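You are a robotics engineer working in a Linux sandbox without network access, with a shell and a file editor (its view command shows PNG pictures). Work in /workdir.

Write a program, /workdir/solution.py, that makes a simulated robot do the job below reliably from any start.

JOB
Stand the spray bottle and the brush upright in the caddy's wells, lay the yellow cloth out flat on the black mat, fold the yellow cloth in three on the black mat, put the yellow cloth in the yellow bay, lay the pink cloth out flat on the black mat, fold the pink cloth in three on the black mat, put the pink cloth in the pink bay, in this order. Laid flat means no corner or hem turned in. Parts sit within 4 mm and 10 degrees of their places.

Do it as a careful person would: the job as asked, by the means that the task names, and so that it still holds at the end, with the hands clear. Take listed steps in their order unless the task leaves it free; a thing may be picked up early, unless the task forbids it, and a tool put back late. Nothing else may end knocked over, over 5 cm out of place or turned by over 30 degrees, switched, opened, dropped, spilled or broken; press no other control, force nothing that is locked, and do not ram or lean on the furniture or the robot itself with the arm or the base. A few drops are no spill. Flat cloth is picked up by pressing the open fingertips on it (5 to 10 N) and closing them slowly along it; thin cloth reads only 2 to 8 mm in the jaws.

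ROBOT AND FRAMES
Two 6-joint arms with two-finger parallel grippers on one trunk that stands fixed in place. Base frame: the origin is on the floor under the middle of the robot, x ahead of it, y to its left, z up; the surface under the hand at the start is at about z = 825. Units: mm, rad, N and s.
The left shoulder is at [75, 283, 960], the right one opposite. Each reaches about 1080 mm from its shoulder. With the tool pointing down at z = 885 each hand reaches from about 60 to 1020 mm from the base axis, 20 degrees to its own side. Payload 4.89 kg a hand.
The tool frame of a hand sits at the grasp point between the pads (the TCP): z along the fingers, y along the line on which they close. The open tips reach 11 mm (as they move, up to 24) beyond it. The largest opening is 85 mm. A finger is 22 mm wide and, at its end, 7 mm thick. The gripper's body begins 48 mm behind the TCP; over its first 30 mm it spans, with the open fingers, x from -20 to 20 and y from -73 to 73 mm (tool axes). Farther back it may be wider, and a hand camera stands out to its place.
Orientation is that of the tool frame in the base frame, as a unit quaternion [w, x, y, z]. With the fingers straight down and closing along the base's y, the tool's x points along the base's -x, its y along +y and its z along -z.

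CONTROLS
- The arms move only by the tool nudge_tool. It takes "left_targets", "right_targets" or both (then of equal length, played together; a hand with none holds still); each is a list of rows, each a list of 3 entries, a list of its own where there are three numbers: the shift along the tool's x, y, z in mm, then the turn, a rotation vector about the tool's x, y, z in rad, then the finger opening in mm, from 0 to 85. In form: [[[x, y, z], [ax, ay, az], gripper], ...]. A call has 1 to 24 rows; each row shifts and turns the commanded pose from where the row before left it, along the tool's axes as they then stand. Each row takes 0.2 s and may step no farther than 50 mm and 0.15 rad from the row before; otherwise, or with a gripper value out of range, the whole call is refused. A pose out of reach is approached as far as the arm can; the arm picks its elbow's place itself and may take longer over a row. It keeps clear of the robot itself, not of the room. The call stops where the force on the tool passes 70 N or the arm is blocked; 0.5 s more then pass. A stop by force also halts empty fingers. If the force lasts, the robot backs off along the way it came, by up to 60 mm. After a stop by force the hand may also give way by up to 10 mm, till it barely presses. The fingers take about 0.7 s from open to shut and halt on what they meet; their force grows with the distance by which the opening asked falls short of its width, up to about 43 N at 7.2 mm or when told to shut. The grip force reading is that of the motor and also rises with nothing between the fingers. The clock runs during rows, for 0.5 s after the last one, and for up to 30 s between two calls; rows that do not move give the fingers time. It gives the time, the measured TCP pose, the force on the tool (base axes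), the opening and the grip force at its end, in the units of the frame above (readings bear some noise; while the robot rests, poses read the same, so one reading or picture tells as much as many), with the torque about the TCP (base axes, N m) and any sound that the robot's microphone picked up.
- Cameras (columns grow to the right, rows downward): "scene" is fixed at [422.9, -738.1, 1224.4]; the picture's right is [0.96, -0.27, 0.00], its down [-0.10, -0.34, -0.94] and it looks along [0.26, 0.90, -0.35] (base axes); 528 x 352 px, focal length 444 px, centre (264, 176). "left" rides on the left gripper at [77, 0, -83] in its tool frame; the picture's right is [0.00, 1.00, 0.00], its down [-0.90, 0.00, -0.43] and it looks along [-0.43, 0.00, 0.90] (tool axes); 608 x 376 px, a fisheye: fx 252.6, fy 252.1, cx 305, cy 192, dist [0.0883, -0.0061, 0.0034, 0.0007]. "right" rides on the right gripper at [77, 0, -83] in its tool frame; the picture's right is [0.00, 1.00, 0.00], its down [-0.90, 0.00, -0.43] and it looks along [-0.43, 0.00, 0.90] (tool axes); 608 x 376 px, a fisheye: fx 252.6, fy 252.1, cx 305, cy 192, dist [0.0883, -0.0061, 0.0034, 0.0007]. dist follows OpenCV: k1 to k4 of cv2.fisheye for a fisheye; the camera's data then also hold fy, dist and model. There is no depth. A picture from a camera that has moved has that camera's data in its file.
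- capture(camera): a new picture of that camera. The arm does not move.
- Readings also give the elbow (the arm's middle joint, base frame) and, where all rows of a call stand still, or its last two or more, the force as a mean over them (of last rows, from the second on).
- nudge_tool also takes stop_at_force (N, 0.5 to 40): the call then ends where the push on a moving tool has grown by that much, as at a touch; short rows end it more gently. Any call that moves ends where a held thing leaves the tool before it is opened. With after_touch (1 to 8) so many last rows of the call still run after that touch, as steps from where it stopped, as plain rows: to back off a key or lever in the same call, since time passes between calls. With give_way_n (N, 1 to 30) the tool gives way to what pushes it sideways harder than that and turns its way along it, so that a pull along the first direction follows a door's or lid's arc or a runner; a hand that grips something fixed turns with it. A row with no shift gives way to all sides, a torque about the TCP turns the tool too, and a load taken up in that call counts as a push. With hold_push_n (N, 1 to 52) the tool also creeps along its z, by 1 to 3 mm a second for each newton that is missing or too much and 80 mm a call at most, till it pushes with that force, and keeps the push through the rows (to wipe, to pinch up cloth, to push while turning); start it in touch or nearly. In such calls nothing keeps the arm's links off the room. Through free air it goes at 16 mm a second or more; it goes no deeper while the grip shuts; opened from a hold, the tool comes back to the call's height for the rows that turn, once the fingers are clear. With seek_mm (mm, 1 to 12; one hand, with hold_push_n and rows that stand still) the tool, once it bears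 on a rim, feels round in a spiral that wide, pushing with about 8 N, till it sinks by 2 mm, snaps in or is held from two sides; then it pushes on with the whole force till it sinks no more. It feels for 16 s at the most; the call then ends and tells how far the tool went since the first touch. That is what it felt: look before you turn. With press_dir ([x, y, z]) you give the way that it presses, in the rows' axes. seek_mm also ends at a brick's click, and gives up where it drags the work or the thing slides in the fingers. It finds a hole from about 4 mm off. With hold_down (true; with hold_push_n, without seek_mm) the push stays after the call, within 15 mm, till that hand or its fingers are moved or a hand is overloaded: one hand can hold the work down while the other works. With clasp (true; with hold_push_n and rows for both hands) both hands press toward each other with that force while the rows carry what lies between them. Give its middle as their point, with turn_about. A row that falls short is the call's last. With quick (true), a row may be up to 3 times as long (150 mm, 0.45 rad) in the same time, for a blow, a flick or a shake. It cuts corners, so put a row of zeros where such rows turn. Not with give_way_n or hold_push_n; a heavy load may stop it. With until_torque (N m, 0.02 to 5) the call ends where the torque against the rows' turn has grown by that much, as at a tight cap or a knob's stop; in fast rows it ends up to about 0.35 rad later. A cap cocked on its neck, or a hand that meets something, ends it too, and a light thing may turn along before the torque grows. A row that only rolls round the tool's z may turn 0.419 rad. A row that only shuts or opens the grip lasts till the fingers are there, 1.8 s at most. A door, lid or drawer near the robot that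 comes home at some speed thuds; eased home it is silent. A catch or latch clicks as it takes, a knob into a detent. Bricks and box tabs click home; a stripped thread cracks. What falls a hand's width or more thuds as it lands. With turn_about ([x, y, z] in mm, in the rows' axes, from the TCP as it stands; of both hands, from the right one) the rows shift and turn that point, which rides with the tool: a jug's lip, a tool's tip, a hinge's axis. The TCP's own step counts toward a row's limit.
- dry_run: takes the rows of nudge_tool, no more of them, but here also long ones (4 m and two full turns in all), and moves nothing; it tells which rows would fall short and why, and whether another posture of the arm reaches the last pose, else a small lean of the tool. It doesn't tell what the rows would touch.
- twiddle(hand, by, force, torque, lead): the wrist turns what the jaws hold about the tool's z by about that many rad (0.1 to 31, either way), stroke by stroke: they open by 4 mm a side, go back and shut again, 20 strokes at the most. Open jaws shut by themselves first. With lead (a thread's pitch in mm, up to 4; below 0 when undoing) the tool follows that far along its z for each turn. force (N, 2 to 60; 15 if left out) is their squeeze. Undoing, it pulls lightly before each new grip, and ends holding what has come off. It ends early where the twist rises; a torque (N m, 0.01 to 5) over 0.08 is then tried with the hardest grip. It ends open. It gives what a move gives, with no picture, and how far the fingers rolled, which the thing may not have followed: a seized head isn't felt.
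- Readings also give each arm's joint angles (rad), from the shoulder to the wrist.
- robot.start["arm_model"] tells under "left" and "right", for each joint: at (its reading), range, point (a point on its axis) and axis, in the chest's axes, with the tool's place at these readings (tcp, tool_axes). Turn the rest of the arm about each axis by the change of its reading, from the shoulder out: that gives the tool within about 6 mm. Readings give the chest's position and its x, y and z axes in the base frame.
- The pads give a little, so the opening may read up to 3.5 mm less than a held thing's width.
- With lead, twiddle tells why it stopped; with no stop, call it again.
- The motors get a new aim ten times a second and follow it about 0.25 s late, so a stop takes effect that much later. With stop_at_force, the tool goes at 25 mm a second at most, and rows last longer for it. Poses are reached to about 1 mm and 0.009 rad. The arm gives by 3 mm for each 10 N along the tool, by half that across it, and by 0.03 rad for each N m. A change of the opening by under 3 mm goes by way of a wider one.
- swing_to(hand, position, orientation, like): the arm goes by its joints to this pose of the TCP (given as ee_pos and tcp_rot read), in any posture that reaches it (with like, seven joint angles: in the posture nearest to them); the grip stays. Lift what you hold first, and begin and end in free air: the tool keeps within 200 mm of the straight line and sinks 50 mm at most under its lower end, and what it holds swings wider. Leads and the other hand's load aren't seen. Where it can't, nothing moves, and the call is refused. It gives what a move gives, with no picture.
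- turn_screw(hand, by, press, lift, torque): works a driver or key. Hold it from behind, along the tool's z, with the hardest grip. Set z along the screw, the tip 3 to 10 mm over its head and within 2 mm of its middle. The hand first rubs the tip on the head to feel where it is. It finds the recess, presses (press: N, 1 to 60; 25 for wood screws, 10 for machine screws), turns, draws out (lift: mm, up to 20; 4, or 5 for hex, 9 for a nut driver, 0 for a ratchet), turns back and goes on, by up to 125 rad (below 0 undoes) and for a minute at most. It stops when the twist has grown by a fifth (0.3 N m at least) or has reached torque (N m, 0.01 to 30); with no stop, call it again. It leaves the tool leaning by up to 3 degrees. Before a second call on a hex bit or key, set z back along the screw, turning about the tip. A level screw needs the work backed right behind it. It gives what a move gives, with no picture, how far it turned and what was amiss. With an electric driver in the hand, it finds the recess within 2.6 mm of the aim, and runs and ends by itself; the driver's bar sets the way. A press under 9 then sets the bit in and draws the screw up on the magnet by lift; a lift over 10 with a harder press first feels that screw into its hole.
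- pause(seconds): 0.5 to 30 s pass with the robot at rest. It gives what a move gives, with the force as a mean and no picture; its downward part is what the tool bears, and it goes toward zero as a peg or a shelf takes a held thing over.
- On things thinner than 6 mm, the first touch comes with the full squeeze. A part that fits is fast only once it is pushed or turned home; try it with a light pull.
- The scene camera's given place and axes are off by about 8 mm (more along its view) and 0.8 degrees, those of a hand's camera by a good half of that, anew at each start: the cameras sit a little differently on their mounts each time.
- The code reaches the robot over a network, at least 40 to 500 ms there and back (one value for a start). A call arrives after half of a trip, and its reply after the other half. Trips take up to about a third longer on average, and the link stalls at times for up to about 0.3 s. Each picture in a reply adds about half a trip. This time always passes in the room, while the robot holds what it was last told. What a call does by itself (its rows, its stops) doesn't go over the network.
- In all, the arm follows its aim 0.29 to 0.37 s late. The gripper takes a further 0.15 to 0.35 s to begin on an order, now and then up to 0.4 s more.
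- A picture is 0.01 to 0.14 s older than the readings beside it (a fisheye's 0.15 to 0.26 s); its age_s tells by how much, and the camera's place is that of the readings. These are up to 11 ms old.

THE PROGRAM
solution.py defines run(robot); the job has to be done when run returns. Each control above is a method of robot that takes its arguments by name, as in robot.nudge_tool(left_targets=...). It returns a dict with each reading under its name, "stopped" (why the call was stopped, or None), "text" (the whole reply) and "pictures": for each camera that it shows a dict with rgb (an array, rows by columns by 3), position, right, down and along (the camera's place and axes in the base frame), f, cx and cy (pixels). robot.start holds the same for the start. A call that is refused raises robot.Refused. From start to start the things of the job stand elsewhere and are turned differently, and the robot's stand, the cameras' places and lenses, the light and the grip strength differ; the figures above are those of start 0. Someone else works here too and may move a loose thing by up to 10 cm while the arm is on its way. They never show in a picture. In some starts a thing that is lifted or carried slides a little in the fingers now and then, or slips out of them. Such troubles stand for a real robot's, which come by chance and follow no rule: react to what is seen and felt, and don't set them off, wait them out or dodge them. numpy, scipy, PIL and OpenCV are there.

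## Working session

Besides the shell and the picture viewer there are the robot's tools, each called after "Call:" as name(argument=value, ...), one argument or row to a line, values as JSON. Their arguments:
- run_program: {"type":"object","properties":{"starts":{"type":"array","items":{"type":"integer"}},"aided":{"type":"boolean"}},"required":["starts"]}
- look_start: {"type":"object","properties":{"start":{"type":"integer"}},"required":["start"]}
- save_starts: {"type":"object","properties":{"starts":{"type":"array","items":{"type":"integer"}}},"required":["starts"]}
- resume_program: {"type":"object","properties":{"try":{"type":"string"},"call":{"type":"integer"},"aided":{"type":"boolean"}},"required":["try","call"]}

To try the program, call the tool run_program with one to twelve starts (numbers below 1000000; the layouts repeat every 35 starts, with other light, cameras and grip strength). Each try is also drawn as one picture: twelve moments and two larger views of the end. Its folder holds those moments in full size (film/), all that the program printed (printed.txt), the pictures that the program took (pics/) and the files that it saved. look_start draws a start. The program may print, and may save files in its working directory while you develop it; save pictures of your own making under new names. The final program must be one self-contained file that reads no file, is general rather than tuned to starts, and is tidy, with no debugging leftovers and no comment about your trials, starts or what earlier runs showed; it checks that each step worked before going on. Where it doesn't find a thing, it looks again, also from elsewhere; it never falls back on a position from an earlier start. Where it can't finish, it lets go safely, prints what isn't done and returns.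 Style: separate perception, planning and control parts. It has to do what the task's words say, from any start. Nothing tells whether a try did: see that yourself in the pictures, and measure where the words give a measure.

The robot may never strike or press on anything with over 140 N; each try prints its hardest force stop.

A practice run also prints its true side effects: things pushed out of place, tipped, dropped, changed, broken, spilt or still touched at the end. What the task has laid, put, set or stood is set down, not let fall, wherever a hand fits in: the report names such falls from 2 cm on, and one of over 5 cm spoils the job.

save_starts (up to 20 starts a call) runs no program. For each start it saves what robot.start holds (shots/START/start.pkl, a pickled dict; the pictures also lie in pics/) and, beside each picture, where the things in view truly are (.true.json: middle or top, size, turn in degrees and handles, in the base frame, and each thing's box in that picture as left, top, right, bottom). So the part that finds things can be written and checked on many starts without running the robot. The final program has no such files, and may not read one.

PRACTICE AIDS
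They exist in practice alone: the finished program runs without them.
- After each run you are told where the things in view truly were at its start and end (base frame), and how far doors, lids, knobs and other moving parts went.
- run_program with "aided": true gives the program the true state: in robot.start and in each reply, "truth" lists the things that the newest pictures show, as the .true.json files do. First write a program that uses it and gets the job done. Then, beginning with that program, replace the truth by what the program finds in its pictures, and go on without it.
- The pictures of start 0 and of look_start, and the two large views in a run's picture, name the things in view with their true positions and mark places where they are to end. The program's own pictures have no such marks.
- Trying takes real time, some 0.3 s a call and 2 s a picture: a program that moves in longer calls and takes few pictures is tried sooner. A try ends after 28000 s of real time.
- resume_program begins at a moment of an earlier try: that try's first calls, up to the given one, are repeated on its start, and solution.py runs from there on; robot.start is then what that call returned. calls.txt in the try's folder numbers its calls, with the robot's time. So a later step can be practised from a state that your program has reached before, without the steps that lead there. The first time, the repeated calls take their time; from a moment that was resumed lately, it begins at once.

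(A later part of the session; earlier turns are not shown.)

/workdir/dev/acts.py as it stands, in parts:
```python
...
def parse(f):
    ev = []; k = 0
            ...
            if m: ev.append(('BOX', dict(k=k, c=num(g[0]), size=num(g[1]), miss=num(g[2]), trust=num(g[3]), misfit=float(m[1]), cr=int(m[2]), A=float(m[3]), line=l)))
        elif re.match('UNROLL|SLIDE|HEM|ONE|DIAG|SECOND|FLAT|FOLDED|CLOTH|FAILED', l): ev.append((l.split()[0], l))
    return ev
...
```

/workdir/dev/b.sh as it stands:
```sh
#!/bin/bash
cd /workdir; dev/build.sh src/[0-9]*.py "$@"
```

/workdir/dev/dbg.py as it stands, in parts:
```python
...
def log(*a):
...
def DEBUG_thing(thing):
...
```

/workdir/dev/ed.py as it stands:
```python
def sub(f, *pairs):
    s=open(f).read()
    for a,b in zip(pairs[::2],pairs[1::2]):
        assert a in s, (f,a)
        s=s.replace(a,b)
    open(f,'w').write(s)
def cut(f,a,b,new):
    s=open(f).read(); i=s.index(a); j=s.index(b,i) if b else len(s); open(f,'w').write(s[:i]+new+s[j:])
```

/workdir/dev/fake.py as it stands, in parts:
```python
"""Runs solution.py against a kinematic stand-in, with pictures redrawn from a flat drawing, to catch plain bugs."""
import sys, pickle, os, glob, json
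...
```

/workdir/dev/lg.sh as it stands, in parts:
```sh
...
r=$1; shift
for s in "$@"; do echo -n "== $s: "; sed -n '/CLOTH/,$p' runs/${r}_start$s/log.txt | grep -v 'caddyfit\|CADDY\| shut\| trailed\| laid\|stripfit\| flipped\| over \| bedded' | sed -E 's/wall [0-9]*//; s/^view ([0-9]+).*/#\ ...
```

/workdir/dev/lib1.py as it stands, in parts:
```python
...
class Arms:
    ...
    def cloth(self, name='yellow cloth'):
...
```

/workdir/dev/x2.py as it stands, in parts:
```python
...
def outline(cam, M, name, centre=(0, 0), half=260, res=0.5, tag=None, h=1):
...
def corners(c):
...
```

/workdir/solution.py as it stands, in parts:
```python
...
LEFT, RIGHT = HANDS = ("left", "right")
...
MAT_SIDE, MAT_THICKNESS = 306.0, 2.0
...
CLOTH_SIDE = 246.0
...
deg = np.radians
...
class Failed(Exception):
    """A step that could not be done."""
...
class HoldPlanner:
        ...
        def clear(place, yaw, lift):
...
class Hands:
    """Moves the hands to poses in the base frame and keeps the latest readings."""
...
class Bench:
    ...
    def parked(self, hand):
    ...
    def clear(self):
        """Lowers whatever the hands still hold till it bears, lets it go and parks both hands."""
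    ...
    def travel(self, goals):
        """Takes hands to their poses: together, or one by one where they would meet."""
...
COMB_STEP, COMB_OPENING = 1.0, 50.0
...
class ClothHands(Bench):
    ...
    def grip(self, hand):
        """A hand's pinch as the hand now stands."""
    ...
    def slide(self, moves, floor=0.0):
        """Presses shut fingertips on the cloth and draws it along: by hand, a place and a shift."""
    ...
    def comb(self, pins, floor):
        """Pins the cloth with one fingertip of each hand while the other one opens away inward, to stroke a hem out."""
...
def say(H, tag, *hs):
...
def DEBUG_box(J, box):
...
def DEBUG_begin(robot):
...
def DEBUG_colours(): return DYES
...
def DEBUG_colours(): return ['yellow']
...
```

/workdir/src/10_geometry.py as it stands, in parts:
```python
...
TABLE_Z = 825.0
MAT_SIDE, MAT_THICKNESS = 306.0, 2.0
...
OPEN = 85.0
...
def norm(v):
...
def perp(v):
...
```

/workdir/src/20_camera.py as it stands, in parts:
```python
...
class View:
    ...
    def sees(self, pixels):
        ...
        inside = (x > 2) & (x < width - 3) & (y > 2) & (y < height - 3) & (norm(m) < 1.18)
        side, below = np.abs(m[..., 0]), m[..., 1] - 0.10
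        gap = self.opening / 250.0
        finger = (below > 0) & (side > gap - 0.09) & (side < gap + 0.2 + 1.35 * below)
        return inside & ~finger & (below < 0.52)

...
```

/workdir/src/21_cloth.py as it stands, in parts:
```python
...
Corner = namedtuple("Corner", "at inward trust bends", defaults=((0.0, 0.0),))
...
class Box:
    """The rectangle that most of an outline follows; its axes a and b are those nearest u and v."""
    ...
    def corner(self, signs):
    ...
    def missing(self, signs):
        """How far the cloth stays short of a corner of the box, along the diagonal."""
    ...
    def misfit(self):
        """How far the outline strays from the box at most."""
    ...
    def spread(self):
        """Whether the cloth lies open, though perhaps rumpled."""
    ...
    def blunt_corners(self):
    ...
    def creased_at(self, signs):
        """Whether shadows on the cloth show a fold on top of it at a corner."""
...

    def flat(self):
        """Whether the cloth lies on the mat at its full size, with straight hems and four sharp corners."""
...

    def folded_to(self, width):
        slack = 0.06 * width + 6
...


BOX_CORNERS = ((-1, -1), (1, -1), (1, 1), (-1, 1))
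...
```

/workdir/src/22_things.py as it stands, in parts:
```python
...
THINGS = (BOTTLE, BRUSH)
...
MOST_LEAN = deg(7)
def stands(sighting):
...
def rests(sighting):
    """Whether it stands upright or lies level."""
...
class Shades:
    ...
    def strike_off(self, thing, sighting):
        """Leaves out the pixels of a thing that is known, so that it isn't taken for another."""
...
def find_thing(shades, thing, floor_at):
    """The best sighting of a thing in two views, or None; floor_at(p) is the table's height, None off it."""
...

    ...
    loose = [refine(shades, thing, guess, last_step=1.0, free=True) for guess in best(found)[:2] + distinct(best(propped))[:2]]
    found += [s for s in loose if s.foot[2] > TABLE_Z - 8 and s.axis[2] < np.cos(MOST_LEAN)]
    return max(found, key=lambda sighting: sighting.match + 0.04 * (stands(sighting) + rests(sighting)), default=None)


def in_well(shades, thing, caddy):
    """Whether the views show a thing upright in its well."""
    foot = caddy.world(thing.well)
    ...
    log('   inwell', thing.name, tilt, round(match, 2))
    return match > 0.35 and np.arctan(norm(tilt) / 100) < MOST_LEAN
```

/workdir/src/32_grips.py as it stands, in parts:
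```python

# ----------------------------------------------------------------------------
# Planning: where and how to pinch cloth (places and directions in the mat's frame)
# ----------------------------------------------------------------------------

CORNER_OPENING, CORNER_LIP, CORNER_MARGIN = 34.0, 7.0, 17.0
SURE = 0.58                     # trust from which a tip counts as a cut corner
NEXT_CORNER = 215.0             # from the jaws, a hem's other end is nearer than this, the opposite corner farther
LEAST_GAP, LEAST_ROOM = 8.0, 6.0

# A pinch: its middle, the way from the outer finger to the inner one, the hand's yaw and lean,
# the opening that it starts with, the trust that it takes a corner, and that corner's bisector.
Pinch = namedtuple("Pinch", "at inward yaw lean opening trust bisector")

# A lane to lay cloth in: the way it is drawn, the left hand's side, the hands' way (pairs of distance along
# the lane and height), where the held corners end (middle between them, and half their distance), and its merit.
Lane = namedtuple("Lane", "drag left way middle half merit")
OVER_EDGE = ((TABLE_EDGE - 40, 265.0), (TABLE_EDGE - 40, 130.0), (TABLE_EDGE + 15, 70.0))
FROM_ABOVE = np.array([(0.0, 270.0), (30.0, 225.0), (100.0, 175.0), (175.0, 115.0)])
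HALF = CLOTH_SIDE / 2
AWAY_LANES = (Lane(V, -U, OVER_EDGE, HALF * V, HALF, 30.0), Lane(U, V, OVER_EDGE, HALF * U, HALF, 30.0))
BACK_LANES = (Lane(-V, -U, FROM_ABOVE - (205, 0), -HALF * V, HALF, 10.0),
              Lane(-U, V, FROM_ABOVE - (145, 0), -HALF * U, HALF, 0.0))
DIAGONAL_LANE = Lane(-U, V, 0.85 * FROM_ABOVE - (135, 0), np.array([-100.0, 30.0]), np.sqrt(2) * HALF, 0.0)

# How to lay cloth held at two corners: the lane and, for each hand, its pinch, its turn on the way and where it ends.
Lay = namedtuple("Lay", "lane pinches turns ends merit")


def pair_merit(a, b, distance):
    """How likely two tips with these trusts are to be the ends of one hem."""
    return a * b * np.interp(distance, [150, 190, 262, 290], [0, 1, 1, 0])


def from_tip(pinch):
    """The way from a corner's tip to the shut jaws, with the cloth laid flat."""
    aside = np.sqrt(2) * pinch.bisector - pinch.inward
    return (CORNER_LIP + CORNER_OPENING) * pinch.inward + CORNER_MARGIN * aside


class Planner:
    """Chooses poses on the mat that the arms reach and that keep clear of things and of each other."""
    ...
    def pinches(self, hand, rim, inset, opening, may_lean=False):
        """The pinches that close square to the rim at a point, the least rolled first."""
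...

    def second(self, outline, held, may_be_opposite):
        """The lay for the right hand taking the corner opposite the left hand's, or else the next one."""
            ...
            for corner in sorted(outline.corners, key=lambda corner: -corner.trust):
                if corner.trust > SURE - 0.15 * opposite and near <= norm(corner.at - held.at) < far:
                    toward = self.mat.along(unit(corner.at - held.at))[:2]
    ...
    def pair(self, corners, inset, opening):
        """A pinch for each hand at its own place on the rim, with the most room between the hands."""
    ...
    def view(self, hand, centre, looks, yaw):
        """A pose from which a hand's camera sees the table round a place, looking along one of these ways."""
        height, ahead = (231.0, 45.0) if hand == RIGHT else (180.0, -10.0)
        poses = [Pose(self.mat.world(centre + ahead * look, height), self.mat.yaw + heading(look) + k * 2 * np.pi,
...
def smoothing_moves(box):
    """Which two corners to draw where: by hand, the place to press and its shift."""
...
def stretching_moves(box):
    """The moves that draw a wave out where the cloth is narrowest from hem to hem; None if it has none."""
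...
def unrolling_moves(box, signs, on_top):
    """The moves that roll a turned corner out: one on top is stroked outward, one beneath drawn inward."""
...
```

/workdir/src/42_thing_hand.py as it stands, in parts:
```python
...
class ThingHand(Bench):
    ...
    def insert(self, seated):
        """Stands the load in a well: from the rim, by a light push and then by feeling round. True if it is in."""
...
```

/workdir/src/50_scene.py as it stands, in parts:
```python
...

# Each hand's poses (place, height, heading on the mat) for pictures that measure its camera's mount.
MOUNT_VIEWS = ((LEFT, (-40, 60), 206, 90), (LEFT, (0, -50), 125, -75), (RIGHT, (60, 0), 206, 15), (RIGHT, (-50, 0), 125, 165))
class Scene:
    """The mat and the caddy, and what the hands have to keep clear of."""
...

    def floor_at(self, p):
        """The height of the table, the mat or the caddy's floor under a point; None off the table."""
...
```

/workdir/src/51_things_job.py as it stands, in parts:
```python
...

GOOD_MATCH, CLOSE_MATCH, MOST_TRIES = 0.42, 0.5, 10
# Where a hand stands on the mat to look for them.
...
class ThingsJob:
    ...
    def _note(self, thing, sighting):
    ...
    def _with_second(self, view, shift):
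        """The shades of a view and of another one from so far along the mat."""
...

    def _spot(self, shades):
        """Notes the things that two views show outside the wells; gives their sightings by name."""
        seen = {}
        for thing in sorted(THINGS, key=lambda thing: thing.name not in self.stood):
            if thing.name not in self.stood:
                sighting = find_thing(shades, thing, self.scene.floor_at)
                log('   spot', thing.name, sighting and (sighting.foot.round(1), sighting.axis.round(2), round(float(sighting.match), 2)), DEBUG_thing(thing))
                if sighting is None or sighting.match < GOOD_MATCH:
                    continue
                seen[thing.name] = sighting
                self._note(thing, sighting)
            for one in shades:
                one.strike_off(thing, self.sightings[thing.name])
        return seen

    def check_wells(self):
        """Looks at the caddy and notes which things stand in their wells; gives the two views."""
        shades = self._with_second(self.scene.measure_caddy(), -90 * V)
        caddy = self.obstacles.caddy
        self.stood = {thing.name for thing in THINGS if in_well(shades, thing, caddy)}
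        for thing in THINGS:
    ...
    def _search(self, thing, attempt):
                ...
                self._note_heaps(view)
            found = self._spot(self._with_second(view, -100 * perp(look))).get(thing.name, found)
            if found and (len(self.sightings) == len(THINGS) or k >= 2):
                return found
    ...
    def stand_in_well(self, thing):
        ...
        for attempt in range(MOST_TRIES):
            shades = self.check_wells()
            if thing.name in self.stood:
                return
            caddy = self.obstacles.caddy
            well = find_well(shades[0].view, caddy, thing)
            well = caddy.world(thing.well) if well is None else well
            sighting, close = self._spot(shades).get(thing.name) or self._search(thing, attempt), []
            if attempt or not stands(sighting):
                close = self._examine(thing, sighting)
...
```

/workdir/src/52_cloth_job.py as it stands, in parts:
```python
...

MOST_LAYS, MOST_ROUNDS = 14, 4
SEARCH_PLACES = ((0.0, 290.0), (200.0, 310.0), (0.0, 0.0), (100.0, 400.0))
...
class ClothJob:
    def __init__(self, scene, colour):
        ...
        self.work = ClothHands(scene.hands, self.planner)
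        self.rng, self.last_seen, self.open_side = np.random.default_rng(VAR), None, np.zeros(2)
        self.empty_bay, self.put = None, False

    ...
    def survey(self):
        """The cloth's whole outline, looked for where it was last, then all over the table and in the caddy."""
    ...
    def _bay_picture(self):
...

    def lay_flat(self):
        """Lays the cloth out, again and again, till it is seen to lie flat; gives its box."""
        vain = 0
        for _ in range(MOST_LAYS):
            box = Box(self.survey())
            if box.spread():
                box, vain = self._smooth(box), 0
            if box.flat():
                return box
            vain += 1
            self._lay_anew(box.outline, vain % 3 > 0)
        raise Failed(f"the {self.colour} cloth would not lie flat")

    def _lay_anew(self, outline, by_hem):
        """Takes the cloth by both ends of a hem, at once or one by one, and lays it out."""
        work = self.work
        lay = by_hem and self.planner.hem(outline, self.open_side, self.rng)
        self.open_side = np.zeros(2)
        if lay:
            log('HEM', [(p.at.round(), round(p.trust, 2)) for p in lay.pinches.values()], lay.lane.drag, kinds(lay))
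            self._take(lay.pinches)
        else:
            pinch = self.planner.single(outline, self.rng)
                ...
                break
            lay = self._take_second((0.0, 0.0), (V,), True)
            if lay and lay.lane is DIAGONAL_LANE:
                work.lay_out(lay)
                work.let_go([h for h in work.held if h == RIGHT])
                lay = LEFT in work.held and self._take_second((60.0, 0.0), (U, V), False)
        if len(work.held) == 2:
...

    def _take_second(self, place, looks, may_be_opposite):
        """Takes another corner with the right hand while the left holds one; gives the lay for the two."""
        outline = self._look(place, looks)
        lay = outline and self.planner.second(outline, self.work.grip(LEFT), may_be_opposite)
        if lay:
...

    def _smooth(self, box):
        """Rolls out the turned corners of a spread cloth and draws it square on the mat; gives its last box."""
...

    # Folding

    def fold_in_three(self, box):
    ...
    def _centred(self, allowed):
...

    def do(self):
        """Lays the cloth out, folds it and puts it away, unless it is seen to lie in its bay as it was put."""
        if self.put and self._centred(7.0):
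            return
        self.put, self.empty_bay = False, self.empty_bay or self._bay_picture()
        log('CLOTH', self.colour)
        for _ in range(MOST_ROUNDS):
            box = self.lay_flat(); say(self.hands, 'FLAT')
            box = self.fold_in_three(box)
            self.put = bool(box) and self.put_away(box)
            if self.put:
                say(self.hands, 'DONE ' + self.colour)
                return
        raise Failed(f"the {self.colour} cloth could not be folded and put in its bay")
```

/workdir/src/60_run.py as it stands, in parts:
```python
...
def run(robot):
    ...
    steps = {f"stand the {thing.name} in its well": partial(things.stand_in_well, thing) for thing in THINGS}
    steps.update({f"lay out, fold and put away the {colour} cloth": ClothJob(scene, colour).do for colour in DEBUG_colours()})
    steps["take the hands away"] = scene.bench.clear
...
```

```bash
cd /workdir; for t in 'spray bottle' brush; do echo $t; cat runs/01[6-9]*/log.txt runs/020*/log.txt | grep "inwell $t" | awk '{print $NF}' | sort -n | uniq -c | awk '{printf "%s:%s ", $2, $1}'; echo; done; for f in runs/01[5-9]*/log.txt runs/020*/log.txt; do awk -v f=$f '/PICK/{n=$2} /DROPPING/{n=""} /carried/{w=$5} /lowered/{if(n!="") {s=$0; gsub(/[\[\]]/," ",s); split(s,a," "); printf "%s:%s ", substr(n,1,1), a[4]; n=""}} /seek/{printf "SEEK(%s) ", substr(f,15,4)}' $f; done; echo; grep -l 'FETCH \(brush\|spray\)\|RIGHTING' runs/01[5-9]*/log.txt; grep -h 'carried' runs/01[5-9]*/log.txt | awk '{print int(substr($5,2))}' | sort -n | uniq -c
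```

```text
spray bottle
0.0:102 0.13:1 0.14:1 0.17:2 0.19:1 0.2:1 0.32:1 0.33:5 0.41:1 0.42:5 0.44:1 0.46:1 0.49:1 0.5:2 0.52:1 0.53:1 0.54:2 0.55:3 0.56:3 0.57:4 0.58:5 0.59:13 0.6:12 0.61:8 0.62:9 0.63:6 0.64:9 0.65:5 0.66:8 0.67:5 0.68:6 0.69:3 0.7:5 0.71:4 0.72:2 0.73:1 0.74:1 
brush
0.0:181 0.5:1 0.57:2 0.58:1 0.6:1 0.66:3 0.67:1 0.68:5 0.69:8 0.7:5 0.71:3 0.72:14 0.73:13 0.74:15 0.75:8 
s:3.9 b:0.7 s:24.4 SEEK(1001) s:1.5 s:-1. b:24.9 SEEK(1002) s:29. SEEK(1003) s:23.5 SEEK(1004) s:-0.4 b:-0.7 s:24. SEEK(1008) b:-0.2 s:2. b:25.6 SEEK(1012) s:25.2 SEEK(1021) b:27.2 SEEK(1021) s:0.4 b:24.8 SEEK(1026) s:26.5 SEEK(1027) b:23.8 SEEK(1027) s:25.4 SEEK(1033) b:2.3 s:2.6 b:25.2 s:2.2 b:25.6 s:24.4 b:1. s:-0.5 b:-1.5 s:25.9 b:0.9 s:-0.2 b:24.5 s:26.7 SEEK(1063) b:25.3 s:24.9 b:26.7 s:24.8 b:1.2 s:19.3 b:16.7 s:3.3 b:15.5 s:27.3 b:26.8 s:24. b:28.9 SEEK(1089) s:24.2 SEEK(1093) b:27.5 s:0.8 b:24.4 s:-0.5 b:25. s:26.7 SEEK(1100) b:1.1 s:2. b:26.3 SEEK(1102) s:25.4 SEEK(1111) b:11.7 s:0.7 b:15. s:30. b:-0.4 s:24.1 b:1.2 s:28.9 s:35.2 SEEK(1120) b:25. SEEK(1120) s:24.8 SEEK(1121) b:25.4 s:24.7 b:10.1 s:3.3 b:30.3 SEEK(1126) s:14.6 b:25.2 SEEK(1129) s:1.9 b:26. SEEK(1131) s:-0.2 b:0.1 s:-0.5 s:28.2 SEEK(1140) b:11.1 s:26.5 SEEK(1142) b:24.7 SEEK(1142) s:25.2 SEEK(1148) b:27.5 SEEK(1148) s:1. b:26. s:24.4 b:23.8 s:-0.1 b:0.4 s:25.5 b:25.2 SEEK(1157) SEEK(1158) s:0.1 b:-0.3 s:24.5 b:24.1 s:-1.2 b:26.8 s:1.5 b:25.2 s:19.5 b:26.8 SEEK(1162) s:25.5 b:27.9 SEEK(1163) s:-2.1 SEEK(1164) b:27.2 SEEK(1164) SEEK(1165) s:39.5 SEEK(1165) s:-0.2 b:25.3 s:34.6 SEEK(1166) b:43. b:25.2 SEEK(1166) 
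runs/016_start1002/log.txt
runs/019_start1152/log.txt
      3 0
     24 15
     21 16
      1 19
      3 32
     39 33
      7 34
```

```bash
cd /workdir; cp -r src old/src8; python3 - <<'E'
import sys; sys.path.insert(0,'dev')
from ed import *
sub('src/20_camera.py','side, below = np.abs(m[..., 0]), m[..., 1] - 0.10','side, below = np.abs(m[..., 0]), m[..., 1] - 0.10 - 0.04 * self.opening / OPEN',
 'return inside & ~finger & (below < 0.52)','return inside & ~finger & (m[..., 1] < 0.62)')
sub('src/32_grips.py','(231.0, 45.0) if hand','(231.0, 24.0) if hand')
sub('src/22_things.py','''    found += [s for s in loose if s.foot[2] > TABLE_Z - 8 and s.axis[2] < np.cos(MOST_LEAN)]
    return max(found, key=lambda sighting: sighting.match + 0.04 * (stands(sighting) + rests(sighting)), default=None)
''','''    found += [s for s in loose if s.foot[2] + min(thing.length * s.axis[2], 0) > TABLE_Z - 8 and s.axis[2] < np.cos(MOST_LEAN)]

    def likelihood(sighting):
        in_caddy = (floor_at(sighting.foot) or 0) > TABLE_Z + MAT_THICKNESS + 1
        return sighting.match + 0.04 * stands(sighting) - (not rests(sighting)) * (0.04 if in_caddy else 0.1)
    return max(found, key=likelihood, default=None)
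''','''def in_well(shades, thing, caddy):
    """Whether the views show a thing upright in its well."""''','''def in_well(shades, thing, caddy, floor_at):
    """Whether the views show a thing upright in its well, and not much more clearly elsewhere."""''',
'''    return match > 0.35 and np.arctan(norm(tilt) / 100) < MOST_LEAN
''','''    if match < 0.35 or np.arctan(norm(tilt) / 100) > MOST_LEAN:
        return False
    elsewhere = match < 0.55 and find_thing(shades, thing, floor_at)
    return not elsewhere or elsewhere.match < match + 0.2 or norm(elsewhere.foot - foot) < 8
''')
cut('src/51_things_job.py','    def _spot(self, shades):','    def check_wells(self):','''    def _spot(self, shades):
        """Notes the things that two views show outside the wells, the clearest first; gives their sightings by name."""
        seen, known = {}, [thing for thing in THINGS if thing.name in self.stood]
        while len(known) < len(THINGS):
            for one, thing in product(shades, known):
                one.strike_off(thing, self.sightings[thing.name])
            found = [(thing, find_thing(shades, thing, self.scene.floor_at)) for thing in THINGS if thing not in known]
            for thing, sighting in found: log('   spot', thing.name, sighting and (sighting.foot.round(1), sighting.axis.round(2), round(float(sighting.match), 2)), DEBUG_thing(thing))
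            found = [(thing, s) for thing, s in found if s and s.match > (WEAK_MATCH if rests(s) else GOOD_MATCH)]
            if not found:
                break
            thing, sighting = max(found, key=lambda pair: pair[1].match)
            seen[thing.name] = sighting
            known.append(thing)
            self._note(thing, sighting)
        return seen

''')
sub('src/51_things_job.py','GOOD_MATCH, CLOSE_MATCH, MOST_TRIES = 0.42, 0.5, 10','WEAK_MATCH, GOOD_MATCH, CLOSE_MATCH, MOST_TRIES = 0.3, 0.42, 0.5, 10',
 'in_well(shades, thing, caddy)}','in_well(shades, thing, caddy, self.scene.floor_at)}',
 "if attempt or not stands(sighting):","if attempt or not stands(sighting) or sighting.match < GOOD_MATCH:",
 '''            found = self._spot(self._with_second(view, -100 * perp(look))).get(thing.name, found)
''','''            seen = self._spot(self._with_second(view, -100 * perp(look))).get(thing.name)
            found = max(filter(None, (found, seen)), key=lambda sighting: sighting.match, default=None)
''')
E
grep -n "thing not in known\|Thing = " src/*.py | head
```

```text
src/22_things.py:73:Thing = namedtuple("Thing", "name parts width length well bore")
src/51_things_job.py:37:            found = [(thing, find_thing(shades, thing, self.scene.floor_at)) for thing in THINGS if thing not in known]
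```

```bash
cd /workdir; cat > dev/seq.py <<'E'
import sys, glob, re
sys.path.insert(0, 'dev')
from acts import parse
S = dict(UNROLL='u', SLIDE='s', HEM='H', ONE='1', DIAG='D', SECOND='2', FLAT='|F', FOLDED='', CLOTH=' / ', FAILED='!!', BOX='', COMB='c')
for f in sorted(sum((glob.glob('runs/%s_*/log.txt' % r) for r in sys.argv[1:]), [])):
    print(f[14:18], ''.join(S.get(e[0], '') for e in parse(f))[:170])
E
python3 dev/seq.py 017 018 019 020
```

```text
1051  / 1D2ss|F!!
1052  / 12HssssssHs|F / 1D2s|FH12!!
1053  / 1D2ss|F / 1D2ssssssHssssus|F
1055  / 1D2Hs|FH!!
1059  / 1D2s|F / 1D2us|F
1061  / 1D2ss|F / 1D2HuuHsuu|F!!
1063  / 1D2ssssusH|F!!
1066  / 1D2s|F / 1D2suususHsuuu|F!!
1069  / 1D2Hsus|F / 121212Hs!!
1073  / 1D2Hs|F / 12sus|FHH!!
1078  / 1D2s|FHuss|F!!
1083  / 1D2s|F / 1D2s|FHH!!
1089  / 1D2s|F / 1D2uuHuss|F
1093  / 1D2ss|Fs|F / 1D2s|F
1095  / 1D2sss|F / 12Huuuu|F
1099  / 1D2Hss|F / 1DD2Hs|FHs|F
1100  / 1D2s|F / 1D2s|F
1102  / 1D2Hs|F / 1D2ss|Fs|F!!
1111  / 1D2ss|F / 1D2|F
1112  / 1D2ss|F / 1D2s|F
1114  / 1D1111!!
1115 !!
1116  / 1D2Hs|F / 1D2s|F
1119 !!
1120  / 1D2s|F / 1D2|F
1121  / 1DD2sussssHs|F
1123  / 1D2H1DD2s|F / 1D2sussssHs|F
1126 !!
1129  / 1D2suuHs|F / 1D2uHuus|F
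1131  / 1D2s|F / 1D2Hs|F
1133  / 1D2s|F / 1D2D2|F
1137 !!
1140  / 1D2s|F / 1D2|F
1142  / 12Hs|F / 1D2uuuHsu|F
1148  / 121D2ssssssHsu|F
1152  / 1D2suss|F / 1D2Hs|F
1155  / 1D2ss|F1121D21D121DDD11111111!! / 111111D21DDD111DDD111DDD1!!
1156  / 1D2uss|F12H1D2HssuuHus|F
1157  / 1D2usssss|FHs|F
1158  / 1D2s|FH21D2suuHs|F
1159  / 1DD2Hss|F1211D2susuHsuusHuuHuuusssHssssss1111111DDD!! / 11DD1111111DD1D2usssssHusssssHssssssHssssssH!!
1160  / 1D2sHuuus1D2H|F12suHsuuu1suuu1DDD1DD1DD11DDD1DD1D1DD12H1DD!! / 1D1111111DD1D1111DD1!!
1161  / 111D2ss|FHssssssHsHHssssssHsuu1D2H1DD1D21DD2HssssssH1D21D2!! / H1D2sss|F
1162  / 12Hussus|FHuus|F
1163  / 1D2Hs|F12HuuHuuHuss|F
1164  / 12H1D2Hs|FHs|FHss|F
1165  / 121DD2s|FH1DDD1112suuHuuu1DD2111D2suuuHuu1D2sss|F1DD11D1DD21121DD1D212HuHuuHuHuH!! / suHsuHusssssHuussssHssssssHHsuHuuHsuuHusussHHu111!!
1166 !! / 1DDD1111111111111!!!! / 1D21D2uuHsussssHsssussH1D121H1DDD1D111D!!
```

```bash
cd /workdir; for r in 019_start1121 019_start1123 019_start1148 020_start1157; do echo == $r; grep 'BOX\|^view\|FLAT\|HEM\|UNROLL' runs/$r/log.txt | awk '/^view/{v=$2; next} {print "#" v, $0}' | sed -E 's/TRUE.*//; s/array|np.float64//g; s/\.([] ,])/\1/g; s/[(),]//g; s/ +/ /g' | cut -c1-100 | tail -22 | head -${N:-14}; done; python3 dev/tops.py 019_start1148 12 26 300 5
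```

```text
== 019_start1121
#10 BOX [-8 3] [240 227] -4.2 [5 4 -3 11] [26 88 86 92] 17.4 cr 288 A 0.886 
#11 BOX [-9 3] [247 242] -3.7 [9 0 5 3] [10 96 93 80] 13.4 cr 0 A 0.957 
#11 UNROLL -1 -1 False
#12 BOX [-8 2] [245 242] -2.9 [14 0 4 2] [54 96 92 85] 12.8 cr 0 A 0.943 
#13 BOX [-8 0] [246 246] -3.0 [3 4 0 7] [47 97 98 87] 11.8 cr 0 A 0.977 
#14 BOX [-7 1] [243 249] -3.7 [2 3 3 9] [48 96 97 96] 13.1 cr 0 A 0.974 
#15 BOX [-9 1] [247 247] -3.1 [3 1 2 4] [45 95 97 96] 11.0 cr 0 A 0.995 
#16 BOX [-7 2] [243 250] -4.0 [2 2 3 9] [52 96 97 94] 13.0 cr 3 A 0.977 
#16 HEM [[ 94 103] 0.97 [ 84 -108] 0.96] [1 0] PP
#17 BOX [-0 0] [227 244] -2.4 [3 5 2 5] [70 91 60 97] 8.1 cr 1557 A 0.898 
#18 BOX [-0 -1] [246 248] -2.3 [4 1 2 2] [58 93 90 95] 2.7 cr 0 A 1.007 
#18 FLAT True t 404.3 wall 1290
== 019_start1123
#8 HEM [[-134 -59] 0.94 [ 74 -92] 0.98] [-0 -1] PP
#15 BOX [-6 -4] [243 244] -1.4 [2 3 4 7] [95 97 75 98] 8.2 cr 51 A 0.961 
#16 BOX [-7 -4] [248 246] -1.5 [3 2 2 2] [91 97 88 97] 4.4 cr 0 A 0.998 
#16 FLAT True t 395.2 wall 1344
#25 BOX [-10 10] [233 246] -5.6 [4 7 -2 2] [88 10 94 91] 15.5 cr 270 A 0.922 
#26 BOX [-8 9] [233 246] -2.3 [6 0 0 0] [78 28 93 94] 14.0 cr 53 A 0.930 
#26 UNROLL 1 -1 False
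#27 BOX [-8 9] [233 246] -2.3 [6 7 0 0] [77 77 91 95] 13.5 cr 80 A 0.923 
#28 BOX [-13 11] [238 249] -1.9 [3 7 -3 2] [84 74 86 96] 9.4 cr 0 A 0.964 
#29 BOX [-13 11] [239 245] -1.7 [4 5 -1 1] [82 82 86 95] 9.1 cr 6 A 0.957 
#30 BOX [-11 11] [237 246] -0.4 [5 0 -1 -2] [83 67 91 92] 9.0 cr 1 A 0.954 
#31 BOX [-9 9] [237 243] -0.7 [4 2 -1 -2] [84 77 84 90] 8.4 cr 41 A 0.947 
#31 HEM [[-110 109] 0.9 [ 97 102] 0.84] [0 1] PP
#32 BOX [ 1 -0] [246 233] -1.1 [6 1 3 6] [77 83 97 89] 7.4 cr 313 A 0.933 
== 019_start1148
#11 BOX [ 4 -5] [243 229] 5.8 [1 5 -1 21] [93 97 65 30] 20.5 cr 744 A 0.895 
#12 BOX [-4 4] [238 237] 4.8 [6 -5 5 6] [89 93 83 59] 5.2 cr 4 A 0.926 
#13 BOX [-7 5] [239 239] 5.2 [4 -4 5 10] [96 93 77 39] 7.2 cr 20 A 0.937 
#14 BOX [-7 6] [245 244] 4.7 [1 0 0 14] [94 93 89 39] 10.2 cr 14 A 0.975 
#15 BOX [-7 6] [245 244] 4.6 [2 -1 0 15] [93 94 87 30] 11.0 cr 23 A 0.976 
#16 BOX [-18 9] [239 240] 7.2 [4 -4 3 7] [96 94 88 39] 5.8 cr 2 A 0.942 
#17 BOX [-19 9] [239 240] 7.1 [3 -4 4 10] [98 93 86 27] 7.6 cr 7 A 0.942 
#17 HEM [[ 62 119] 0.86 [ 92 -84] 0.93] [1 0] PP
#19 BOX [-6 -4] [240 243] 4.5 [2 -4 17 2] [97 94 0 92] 19.3 cr 402 A 0.930 
#21 BOX [-7 -4] [242 246] 5.6 [4 -1 7 2] [95 94 17 95] 12.7 cr 322 A 0.962 
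#21 UNROLL 1 1 True
#22 BOX [4 3] [243 244] 4.5 [-2 4 -4 3] [73 94 42 86] 5.6 cr 0 A 0.975 
#22 FLAT True t 430.6 wall 1380
== 020_start1157
#10 BOX [-2 3] [246 235] -1.9 [0 2 5 5] [91 93 20 45] 11.3 cr 77 A 0.934 
#10 UNROLL 1 1 False
#11 BOX [-1 4] [246 239] -2.0 [0 2 9 7] [93 95 66 47] 11.8 cr 124 A 0.952 
#12 BOX [-1 10] [246 243] -2.6 [1 2 9 9] [91 97 66 65] 8.8 cr 86 A 0.970 
#13 BOX [-6 10] [249 244] -1.1 [2 1 7 5] [90 96 79 50] 10.4 cr 0 A 0.989 
#14 BOX [-4 11] [247 249] -1.7 [1 1 9 5] [90 96 77 67] 8.2 cr 0 A 1.005 
#15 BOX [-4 11] [248 249] -1.5 [1 1 4 6] [89 97 76 64] 8.2 cr 0 A 1.012 
#16 BOX [-5 11] [249 248] -1.2 [2 1 5 3] [94 95 75 72] 3.3 cr 0 A 1.019 
#16 FLAT t 776.6 wall 1929
#19 HEM [[ 88 121] 0.76 [104 -87] 0.93] [1 0] PP
#21 BOX [ 4 -10] [235 245] -3.1 [0 12 -1 2] [87 64 30 81] 14.0 cr 566 A 0.945 
#22 BOX [ 2 -12] [247 249] -4.0 [2 3 1 2] [86 96 42 77] 2.9 cr 0 A 1.012 
#22 FLAT t 864.5 wall 2188
```

View /tmp/a.png

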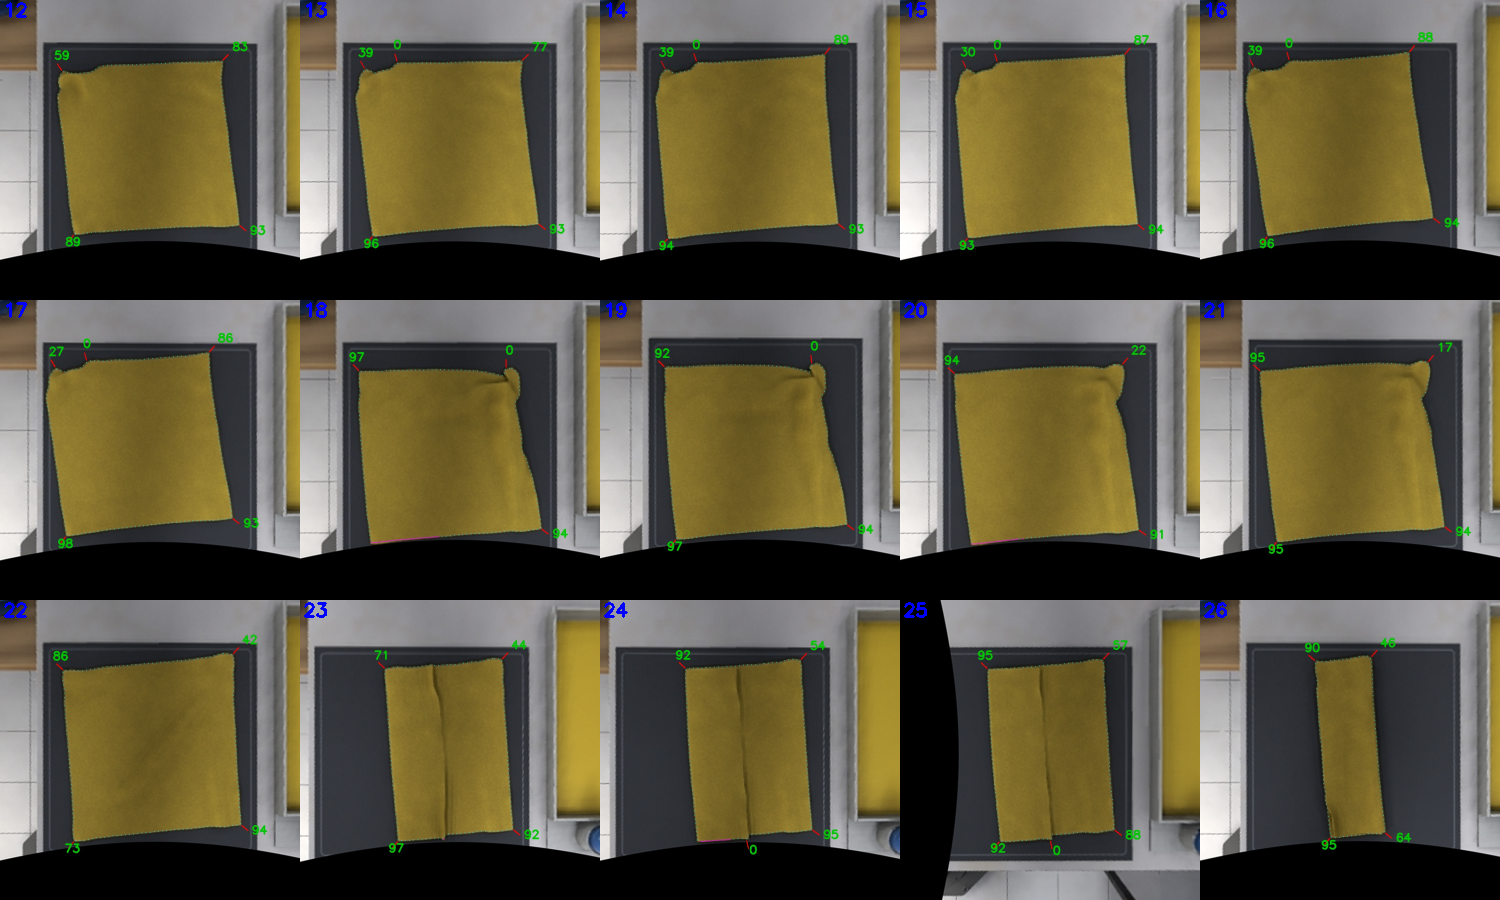

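```bash
cd /workdir; python3 - <<'E'
import sys; sys.path.insert(0,'dev')
from ed import *
f='src/52_cloth_job.py'
cut(f,'    def lay_flat(self):','        work = self.work\n        lay = by_hem','''    def lay_flat(self):
        """Lays the cloth out, again and again, till it is seen to lie flat; gives its box.

        A small tuck that outlasts several lays is left in, and noted as a flaw.
        """
        vain, spreads = 0, 0
        for _ in range(MOST_LAYS):
            self.scene.mind_time()
            box = Box(self.survey())
            if box.spread():
                vain, spreads = 0, spreads + 1
                box = self._smooth(box, spreads >= MOST_SPREADS)
            if box.flat() or (spreads >= MOST_SPREADS and box.nearly_flat()):
                self.flaw = None if box.flat() else "a corner or hem stayed turned in when it was laid out"
                return box
            vain += 1
            self._lay_anew(box.outline, vain % 3 > 0, vain > 1)
        raise Failed(f"the {self.colour} cloth would not lie flat")

    def _lay_anew(self, outline, by_hem, bold):
        """Takes the cloth by both ends of a hem, at once or one by one, and lays it out; if bold, by a blunt end too."""
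''')
sub(f,'''            lay = self._take_second((0.0, 0.0), (V,), True)
''','''            lay = self._take_second((0.0, 0.0), (V,), True, SURE)
''','''self._take_second((60.0, 0.0), (U, V), False)''','''self._take_second((60.0, 0.0), (U, V), False, 0.0 if bold or offset else SURE)''',
'def _take_second(self, place, looks, may_be_opposite):','def _take_second(self, place, looks, may_be_opposite, least_trust):',
'self.work.grip(LEFT), may_be_opposite)','self.work.grip(LEFT), may_be_opposite, least_trust)',
'MOST_LAYS, MOST_ROUNDS = 14, 4','MOST_LAYS, MOST_SPREADS, MOST_STROKES, MOST_ROUNDS = 16, 4, 7, 4',
'self.empty_bay, self.put = None, False','self.empty_bay, self.put, self.flaw = None, False, None')
cut(f,'    def _smooth(self, box):','    # Folding','''    def _smooth(self, box, last):
        """Rolls out the turned corners of a spread cloth and draws it square on the mat; gives its box after that.

        The last time, it goes on round a corner that stays turned in.
        """
        rolled = []
        for stroke in range(MOST_STROKES):
            DEBUG_box(self, box)
            blunt = [] if box.outline.hidden.any() else box.blunt_corners()
            hopeful = [s for s in blunt if rolled.count(s) < (3 if box.creased_at(s) else 2 * (box.missing(s) < 20 and not last))]
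            stuck = blunt and not hopeful and (not last or box.nearly_flat())
            if box.flat() or not box.spread() or len(blunt) > 2 or stuck:
                break
            if hopeful and (stroke or box.outline.area > 0.93 * CLOTH_SIDE ** 2):
                signs = min(hopeful, key=rolled.count)
                self._unroll(box, signs, signs in rolled)
                rolled.append(signs)
            else:
                moves = (stroke % 2 and stretching_moves(box)) or smoothing_moves(box)
                log('SLIDE', [(h[0], at.round(), d.round()) for h, (at, d) in moves.items()])
                self.work.slide(moves)
            self.last_seen = np.zeros(2)
            box = Box(self.survey())
        return box

    def _unroll(self, box, signs, again):
        """Strokes a turned corner out; a flap on top that stayed is combed out against a finger that pins the cloth."""
        on_top, inward = box.creased_at(signs), box.inward(signs)
        behind = Corner(box.corner(signs) + (2 * max(box.missing(signs), 10) + 8) * inward, -inward, 0.0)
        pins = self.planner.pinches(RIGHT, behind, 0.0, COMB_OPENING) if on_top and again else []
        log('COMB' if pins else 'UNROLL', signs, on_top)
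        if pins:
            self.work.travel({LEFT: self.work.parked(LEFT)})
            self.work.comb({RIGHT: pins[0]}, 0.0)
        else:
            self.work.slide(unrolling_moves(box, signs, on_top))

''')
cut(f,'    def do(self):',None,'''    def do(self):
        """Lays the cloth out, folds it and puts it away, unless it is seen to lie in its bay as it was put."""
        if self.put and self._centred(7.0):
            return self.flaw
        self.put, self.empty_bay = False, self.empty_bay or self._bay_picture()
        log('CLOTH', self.colour)
        for _ in range(MOST_ROUNDS):
            box = self.lay_flat(); say(self.hands, 'FLAT %s' % self.flaw)
            box = self.fold_in_three(box)
            self.put = bool(box) and self.put_away(box)
            if self.put:
                say(self.hands, 'DONE ' + self.colour)
                return self.flaw
        raise Failed(f"the {self.colour} cloth could not be folded and put in its bay")
''')
sub('src/32_grips.py','def second(self, outline, held, may_be_opposite):','def second(self, outline, held, may_be_opposite, least_trust):',
 'corner.trust > SURE - 0.15 * opposite','corner.trust >= least_trust - 0.15 * opposite')
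cut('src/21_cloth.py','    def flat(self):','    def folded_to','''    def _on_mat(self):
        return np.abs(self.outline.points).max() < MAT_SIDE / 2 - 3 and abs(self.angle) < deg(8)

    def flat(self):
        """Whether the cloth lies on the mat at its full size, with straight hems and four sharp corners."""
        return (self.outline.area > 0.97 * CLOTH_SIDE ** 2 and np.abs(self.size - CLOTH_SIDE).max() < 6 and self._on_mat()
                and self.misfit() < 6 and not self.blunt_corners() and max(map(self.missing, BOX_CORNERS)) < 5)

    def nearly_flat(self):
        """Whether it lies so but for small tucks at its rim."""
        return (self.outline.area > 0.94 * CLOTH_SIDE ** 2 and np.abs(self.size - CLOTH_SIDE).max() < 12 and self._on_mat()
                and self.misfit() < 15)

''')
sub('src/50_scene.py','''    def floor_at(self, p):''','''    def mind_time(self):
        if self.hands.reading["t"] > MOST_SECONDS:
            raise Failed("it has taken too long")

    def floor_at(self, p):''','''# Each hand's poses''','''MOST_SECONDS = 3000.0
# Each hand's poses''')
sub('src/51_things_job.py','''            shades = self.check_wells()
            if thing.name in self.stood:
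                return
''','''            shades = self.check_wells()
            if thing.name in self.stood:
                return
            self.scene.mind_time()
''')
open('src/60_run.py','w').write('''

# ----------------------------------------------------------------------------
# The job: its steps in their order
# ----------------------------------------------------------------------------

def work_through(robot, scene, steps):
    """Does the steps in their order, up to one that fails twice; gives what is amiss with each, or None."""
    amiss = dict.fromkeys(steps, "an earlier step failed")
    for name, step in steps.items():
        for _ in range(2):
            try:
                amiss[name] = step()
                break
            except (Failed, robot.Refused) as trouble:
                log('FAILED', trouble)
                amiss[name] = str(trouble)
                scene.bench.clear()
        else:
            return amiss, False
    return amiss, True


def run(robot):
    robot = DEBUG_begin(robot)
    try:
        scene = Scene(Hands(robot))
        things = ThingsJob(scene)
        steps = {f"stand the {thing.name} in its well": partial(things.stand_in_well, thing) for thing in THINGS}
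        steps.update({f"lay out, fold and put away the {colour} cloth": ClothJob(scene, colour).do for colour in DEBUG_colours()})
        amiss, through = work_through(robot, scene, steps)
        say(scene.hands, 'PASS')
        if through:             # each step looks first, so this only does again what has come undone since
            amiss, _ = work_through(robot, scene, steps)
        scene.bench.clear()
        say(scene.hands, 'END')
    except (Failed, robot.Refused) as trouble:
        print(f"The job is not done: {trouble}.")
        return
    undone = [f"Not done: {name}; {trouble}." for name, trouble in amiss.items() if trouble]
    print("\\n".join(undone) or "Both things stand in their wells and both cloths lie folded in their bays.")
''')
sub('dev/acts.py',"UNROLL|SLIDE","COMB|UNROLL|SLIDE")
open('dev/e0.py','w').write('MOST_SECONDS = 1400.0\n')
E
cat > dev/strip.py <<'E'
"""Builds the tidy program from src/: all hooks for practice are taken out."""
import re, glob, sys
s = ''.join(open(f).read() for f in sorted(glob.glob('/workdir/src/[0-9]*.py')))
s = s.replace('default_rng(VAR)', 'default_rng(0)').replace('DEBUG_colours()', 'DYES')
s = re.sub(r" (and not|or) DEBUG_force\(self, '[^']*'( % side)?\)", '', s)
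s = re.sub(r"DEBUG_drop\(self, thing, (.*)\)\)$", r"\1)", s, flags=re.M)
s = re.sub(r"; (say|log|DEBUG_\w+)\(.*$", '', s, flags=re.M)
s = re.sub(r"^ *((if|for) [^\n]*: |robot = )?(say|log|DEBUG_\w+)\(.*\n", '', s, flags=re.M)
assert not re.search(r'DEBUG|\bVAR\b|\bsay\(|[^.]\blog\(', s), re.findall(r'.*(?:DEBUG|\bVAR\b|\bsay\(|[^.]\blog\().*', s)
compile(s, 'solution.py', 'exec')
open(sys.argv[1], 'w').write(s)
E
python3 dev/strip.py /tmp/clean.py; wc /tmp/clean.py; python3 -m pyflakes /tmp/clean.py 2>&1 | head; dev/b.sh dev/{dbg,e0}.py; (python3 dev/fake.py 0 0 > /tmp/f0.out 2>&1 &  python3 dev/fake.py 11 1 > /tmp/f11.out 2>&1; wait); tail -3 /tmp/f0.out /tmp/f11.out; tail -5 /tmp/f0/log.txt; cat dev/fake.py | head -60
```

```text
  2350  14283 120184 /tmp/clean.py
python3.13: No module named pyflakes
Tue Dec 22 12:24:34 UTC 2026
   caddyfit 217
CADDY [ 774.2 -152.1  829. ] -44.99
   strip Strip(centre=array([0., 0.]), angle=np.float64(0.0)) [25. 25. 25. 25.]
INBAY (array([0., 0.]), np.float64(0.0)) 0 
END t 503.7999999999992 wall 29
"""Runs solution.py against a kinematic stand-in, with pictures redrawn from a flat drawing, to catch plain bugs."""
import sys, pickle, os, glob, json
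exec(open('/workdir/solution.py').read())
class Fake:
    class Refused(Exception): pass
    def __init__(s, start, states):
        s.start = pickle.load(open('/workdir/shots/%d/start.pkl' % start, 'rb')); s.r = {k: v for k, v in s.start.items() if k != 'pictures'}
        s.p = {h: np.array(s.r[h + '_ee_pos'], float) for h in HANDS}; s.R = {h: Rotation.from_quat([0, 1, 0, 0]).as_matrix() for h in HANDS}
        T = {t['name']: t for c in ('scene', 'left', 'right') for t in json.load(open(f'/workdir/shots/{start}/pics/000_{c}.true.json'))['things']}
        s.r['stopped'] = None; s.r['text'] = ''; s.calls = 0; s.states = states; s.M = Frame(T['black mat']['top'], deg(-45)); s.C = Frame(s.M.world((302, 27.6), 2), deg(-45))
        s.things = {th.name: [np.r_[T[n]['centre'][:2], 825.], UP.copy()] for th, n in ((BOTTLE, 'screen spray bottle'), (BRUSH, 'dusting brush'))}; s.held = None
        s.pinkat = s.M.local(T['pink cloth']['centre'])[:2]; s.worst = 99
        s.start = dict(s.start); s.start['pictures'] = {h: s.capture(h, s.start)['pictures'][h] for h in HANDS}
    def floor(s, p):
        for th in THINGS:
            if norm((s.C.world(th.well) - p)[:2]) < 2.5: return 829.
            if norm((s.C.world(th.well) - p)[:2]) < 25: return 853.5
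        return 827. if np.abs(s.M.local(p)[:2]).max() < 153 else 825.
    def nudge_tool(s, **k):
        s.calls += 1; n = None; s.r['stopped'] = None
        if k.get('stop_at_force') == 1.2:
            m = int(max(1, (215 - norm(s.p[LEFT] - s.p[RIGHT])) / 6)); k = {x: v[:m] for x, v in k.items() if 'targets' in x}; s.r['stopped'] = 'as much as was asked'
        for h in HANDS:
            rows = k.get(h + '_targets')
            if not rows: continue
            assert len(rows) <= 24 and n in (None, len(rows)); n = len(rows)
            for d, t, g in rows:
                assert norm(d) <= 50 and norm(t) <= 0.15 and 0 <= g <= 85, (d, t, g)
                s.p[h] = s.p[h] + s.R[h] @ d; s.R[h] = s.R[h] @ Rotation.from_rotvec(t).as_matrix()
                y, l = yaw_and_lean(s.R[h])
                tip = s.p[h] + 24 * s.R[h][:, 2]; st = norm(wrist(h, tip, l)[1] - SHOULDER[h])
                if st > 800: log('  !! REACH', h, s.M.local(tip).round(), round(st))
                if k.get('stop_at_force') == 1.2 and len([1 for x in HANDS if k.get(x + '_targets')]) == 2 and h == RIGHT and norm(s.p[LEFT] - s.p[RIGHT]) > 200: break
                for th in THINGS:
                    f, a = s.things[th.name]
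                    if h == LEFT and s.held and s.held[0] is th:
                        f, a = s.things[th.name] = [s.p[h] + s.R[h] @ s.held[1], s.R[h] @ s.held[2]]
                        if g > th.width:
                            s.held = None
                            if f[2] > s.floor(f) + 15: s.things[th.name] = [np.r_[f[:2], s.floor(f) + th.width / 2], np.r_[direction(f[0]), 0]]
                            else: s.things[th.name] = [np.r_[f[:2], s.floor(f)], UP.copy()]
                        elif k.get('stop_at_force') and f[2] < s.floor(f): s.r['stopped'] = 'as much as was asked'
                    elif h == LEFT and g < th.width and norm(np.cross(tip - f, a)) < 12 and 10 < (tip - f) @ a < th.length:
                        f = f - s.R[h][:, 1] * ((f - tip) @ s.R[h][:, 1]); s.held = (th, s.R[h].T @ (f - s.p[h]), s.R[h].T @ a)
                    else:
                        c, r = hand_balls(h, Pose(tip, y, g, l)); tc, tr = thing_balls(th, f, a)
                        gap = (norm(c[:, None] - tc) - r[:, None] - tr).min()
                        if gap < -3 and norm(np.cross(tip - f, a)) > 15: log('  !! HIT', h, th.name, round(gap), s.M.local(tip).round())
                if s.r['stopped'] and k.get('stop_at_force'): break
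            x, y, z, w = Rotation.from_matrix(s.R[h]).as_quat()
            s.r[h + '_ee_pos'] = s.p[h].round(1).tolist(); s.r[h + '_tcp_rot'] = [w, x, y, z]
            s.r[h + '_gripper_width'] = s.held[0].width - 2 if s.held and h == LEFT else max(g, 2.5 if 'STRIP' not in open('log.txt').read().split('CLOTH')[-1] else 5.0)
        s.r['t'] += 0.2 * n + 0.5
        return dict(s.r)
    def pause(s, seconds): return dict(s.r)
    def capture(s, camera, start=None):
        h = camera; pic = dict(s.start['pictures'][h]); R = s.R[h]
        pic.update(position=s.p[h] + R @ [77, 0, -83], right=R @ [0, 1, 0], down=R @ unit([-0.9, 0, -0.43]), along=R @ unit([-0.43, 0, 0.9]))
        v = View(pic, h, 85); px = np.stack(np.meshgrid(np.arange(608), np.arange(376)), -1)
        ray = v.ray(px); on = lambda F, hh: F.local(v.place + ray * (F.origin[2] + hh - v.place[2]) / ray[..., 2:])[..., :2]tail: option used in invalid context -- 3
```

```bash
cd /workdir; cat /tmp/f0.out /tmp/f11.out | tail -8; grep -c '!!' /tmp/f0/log.txt /tmp/f11/log.txt
```

```text
Both things stand in their wells and both cloths lie folded in their bays.
['0', '0'] calls 246 t 504 [array([ -59.4, -143.9,    0. ]), array([  59.9, -143.7,    0. ])] []
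Both things stand in their wells and both cloths lie folded in their bays.
['11', '1'] calls 246 t 513 [array([ -60.4, -143.6,    0. ]), array([  59.6, -144. ,    0. ])] []
/tmp/f0/log.txt:0
/tmp/f11/log.txt:0
```

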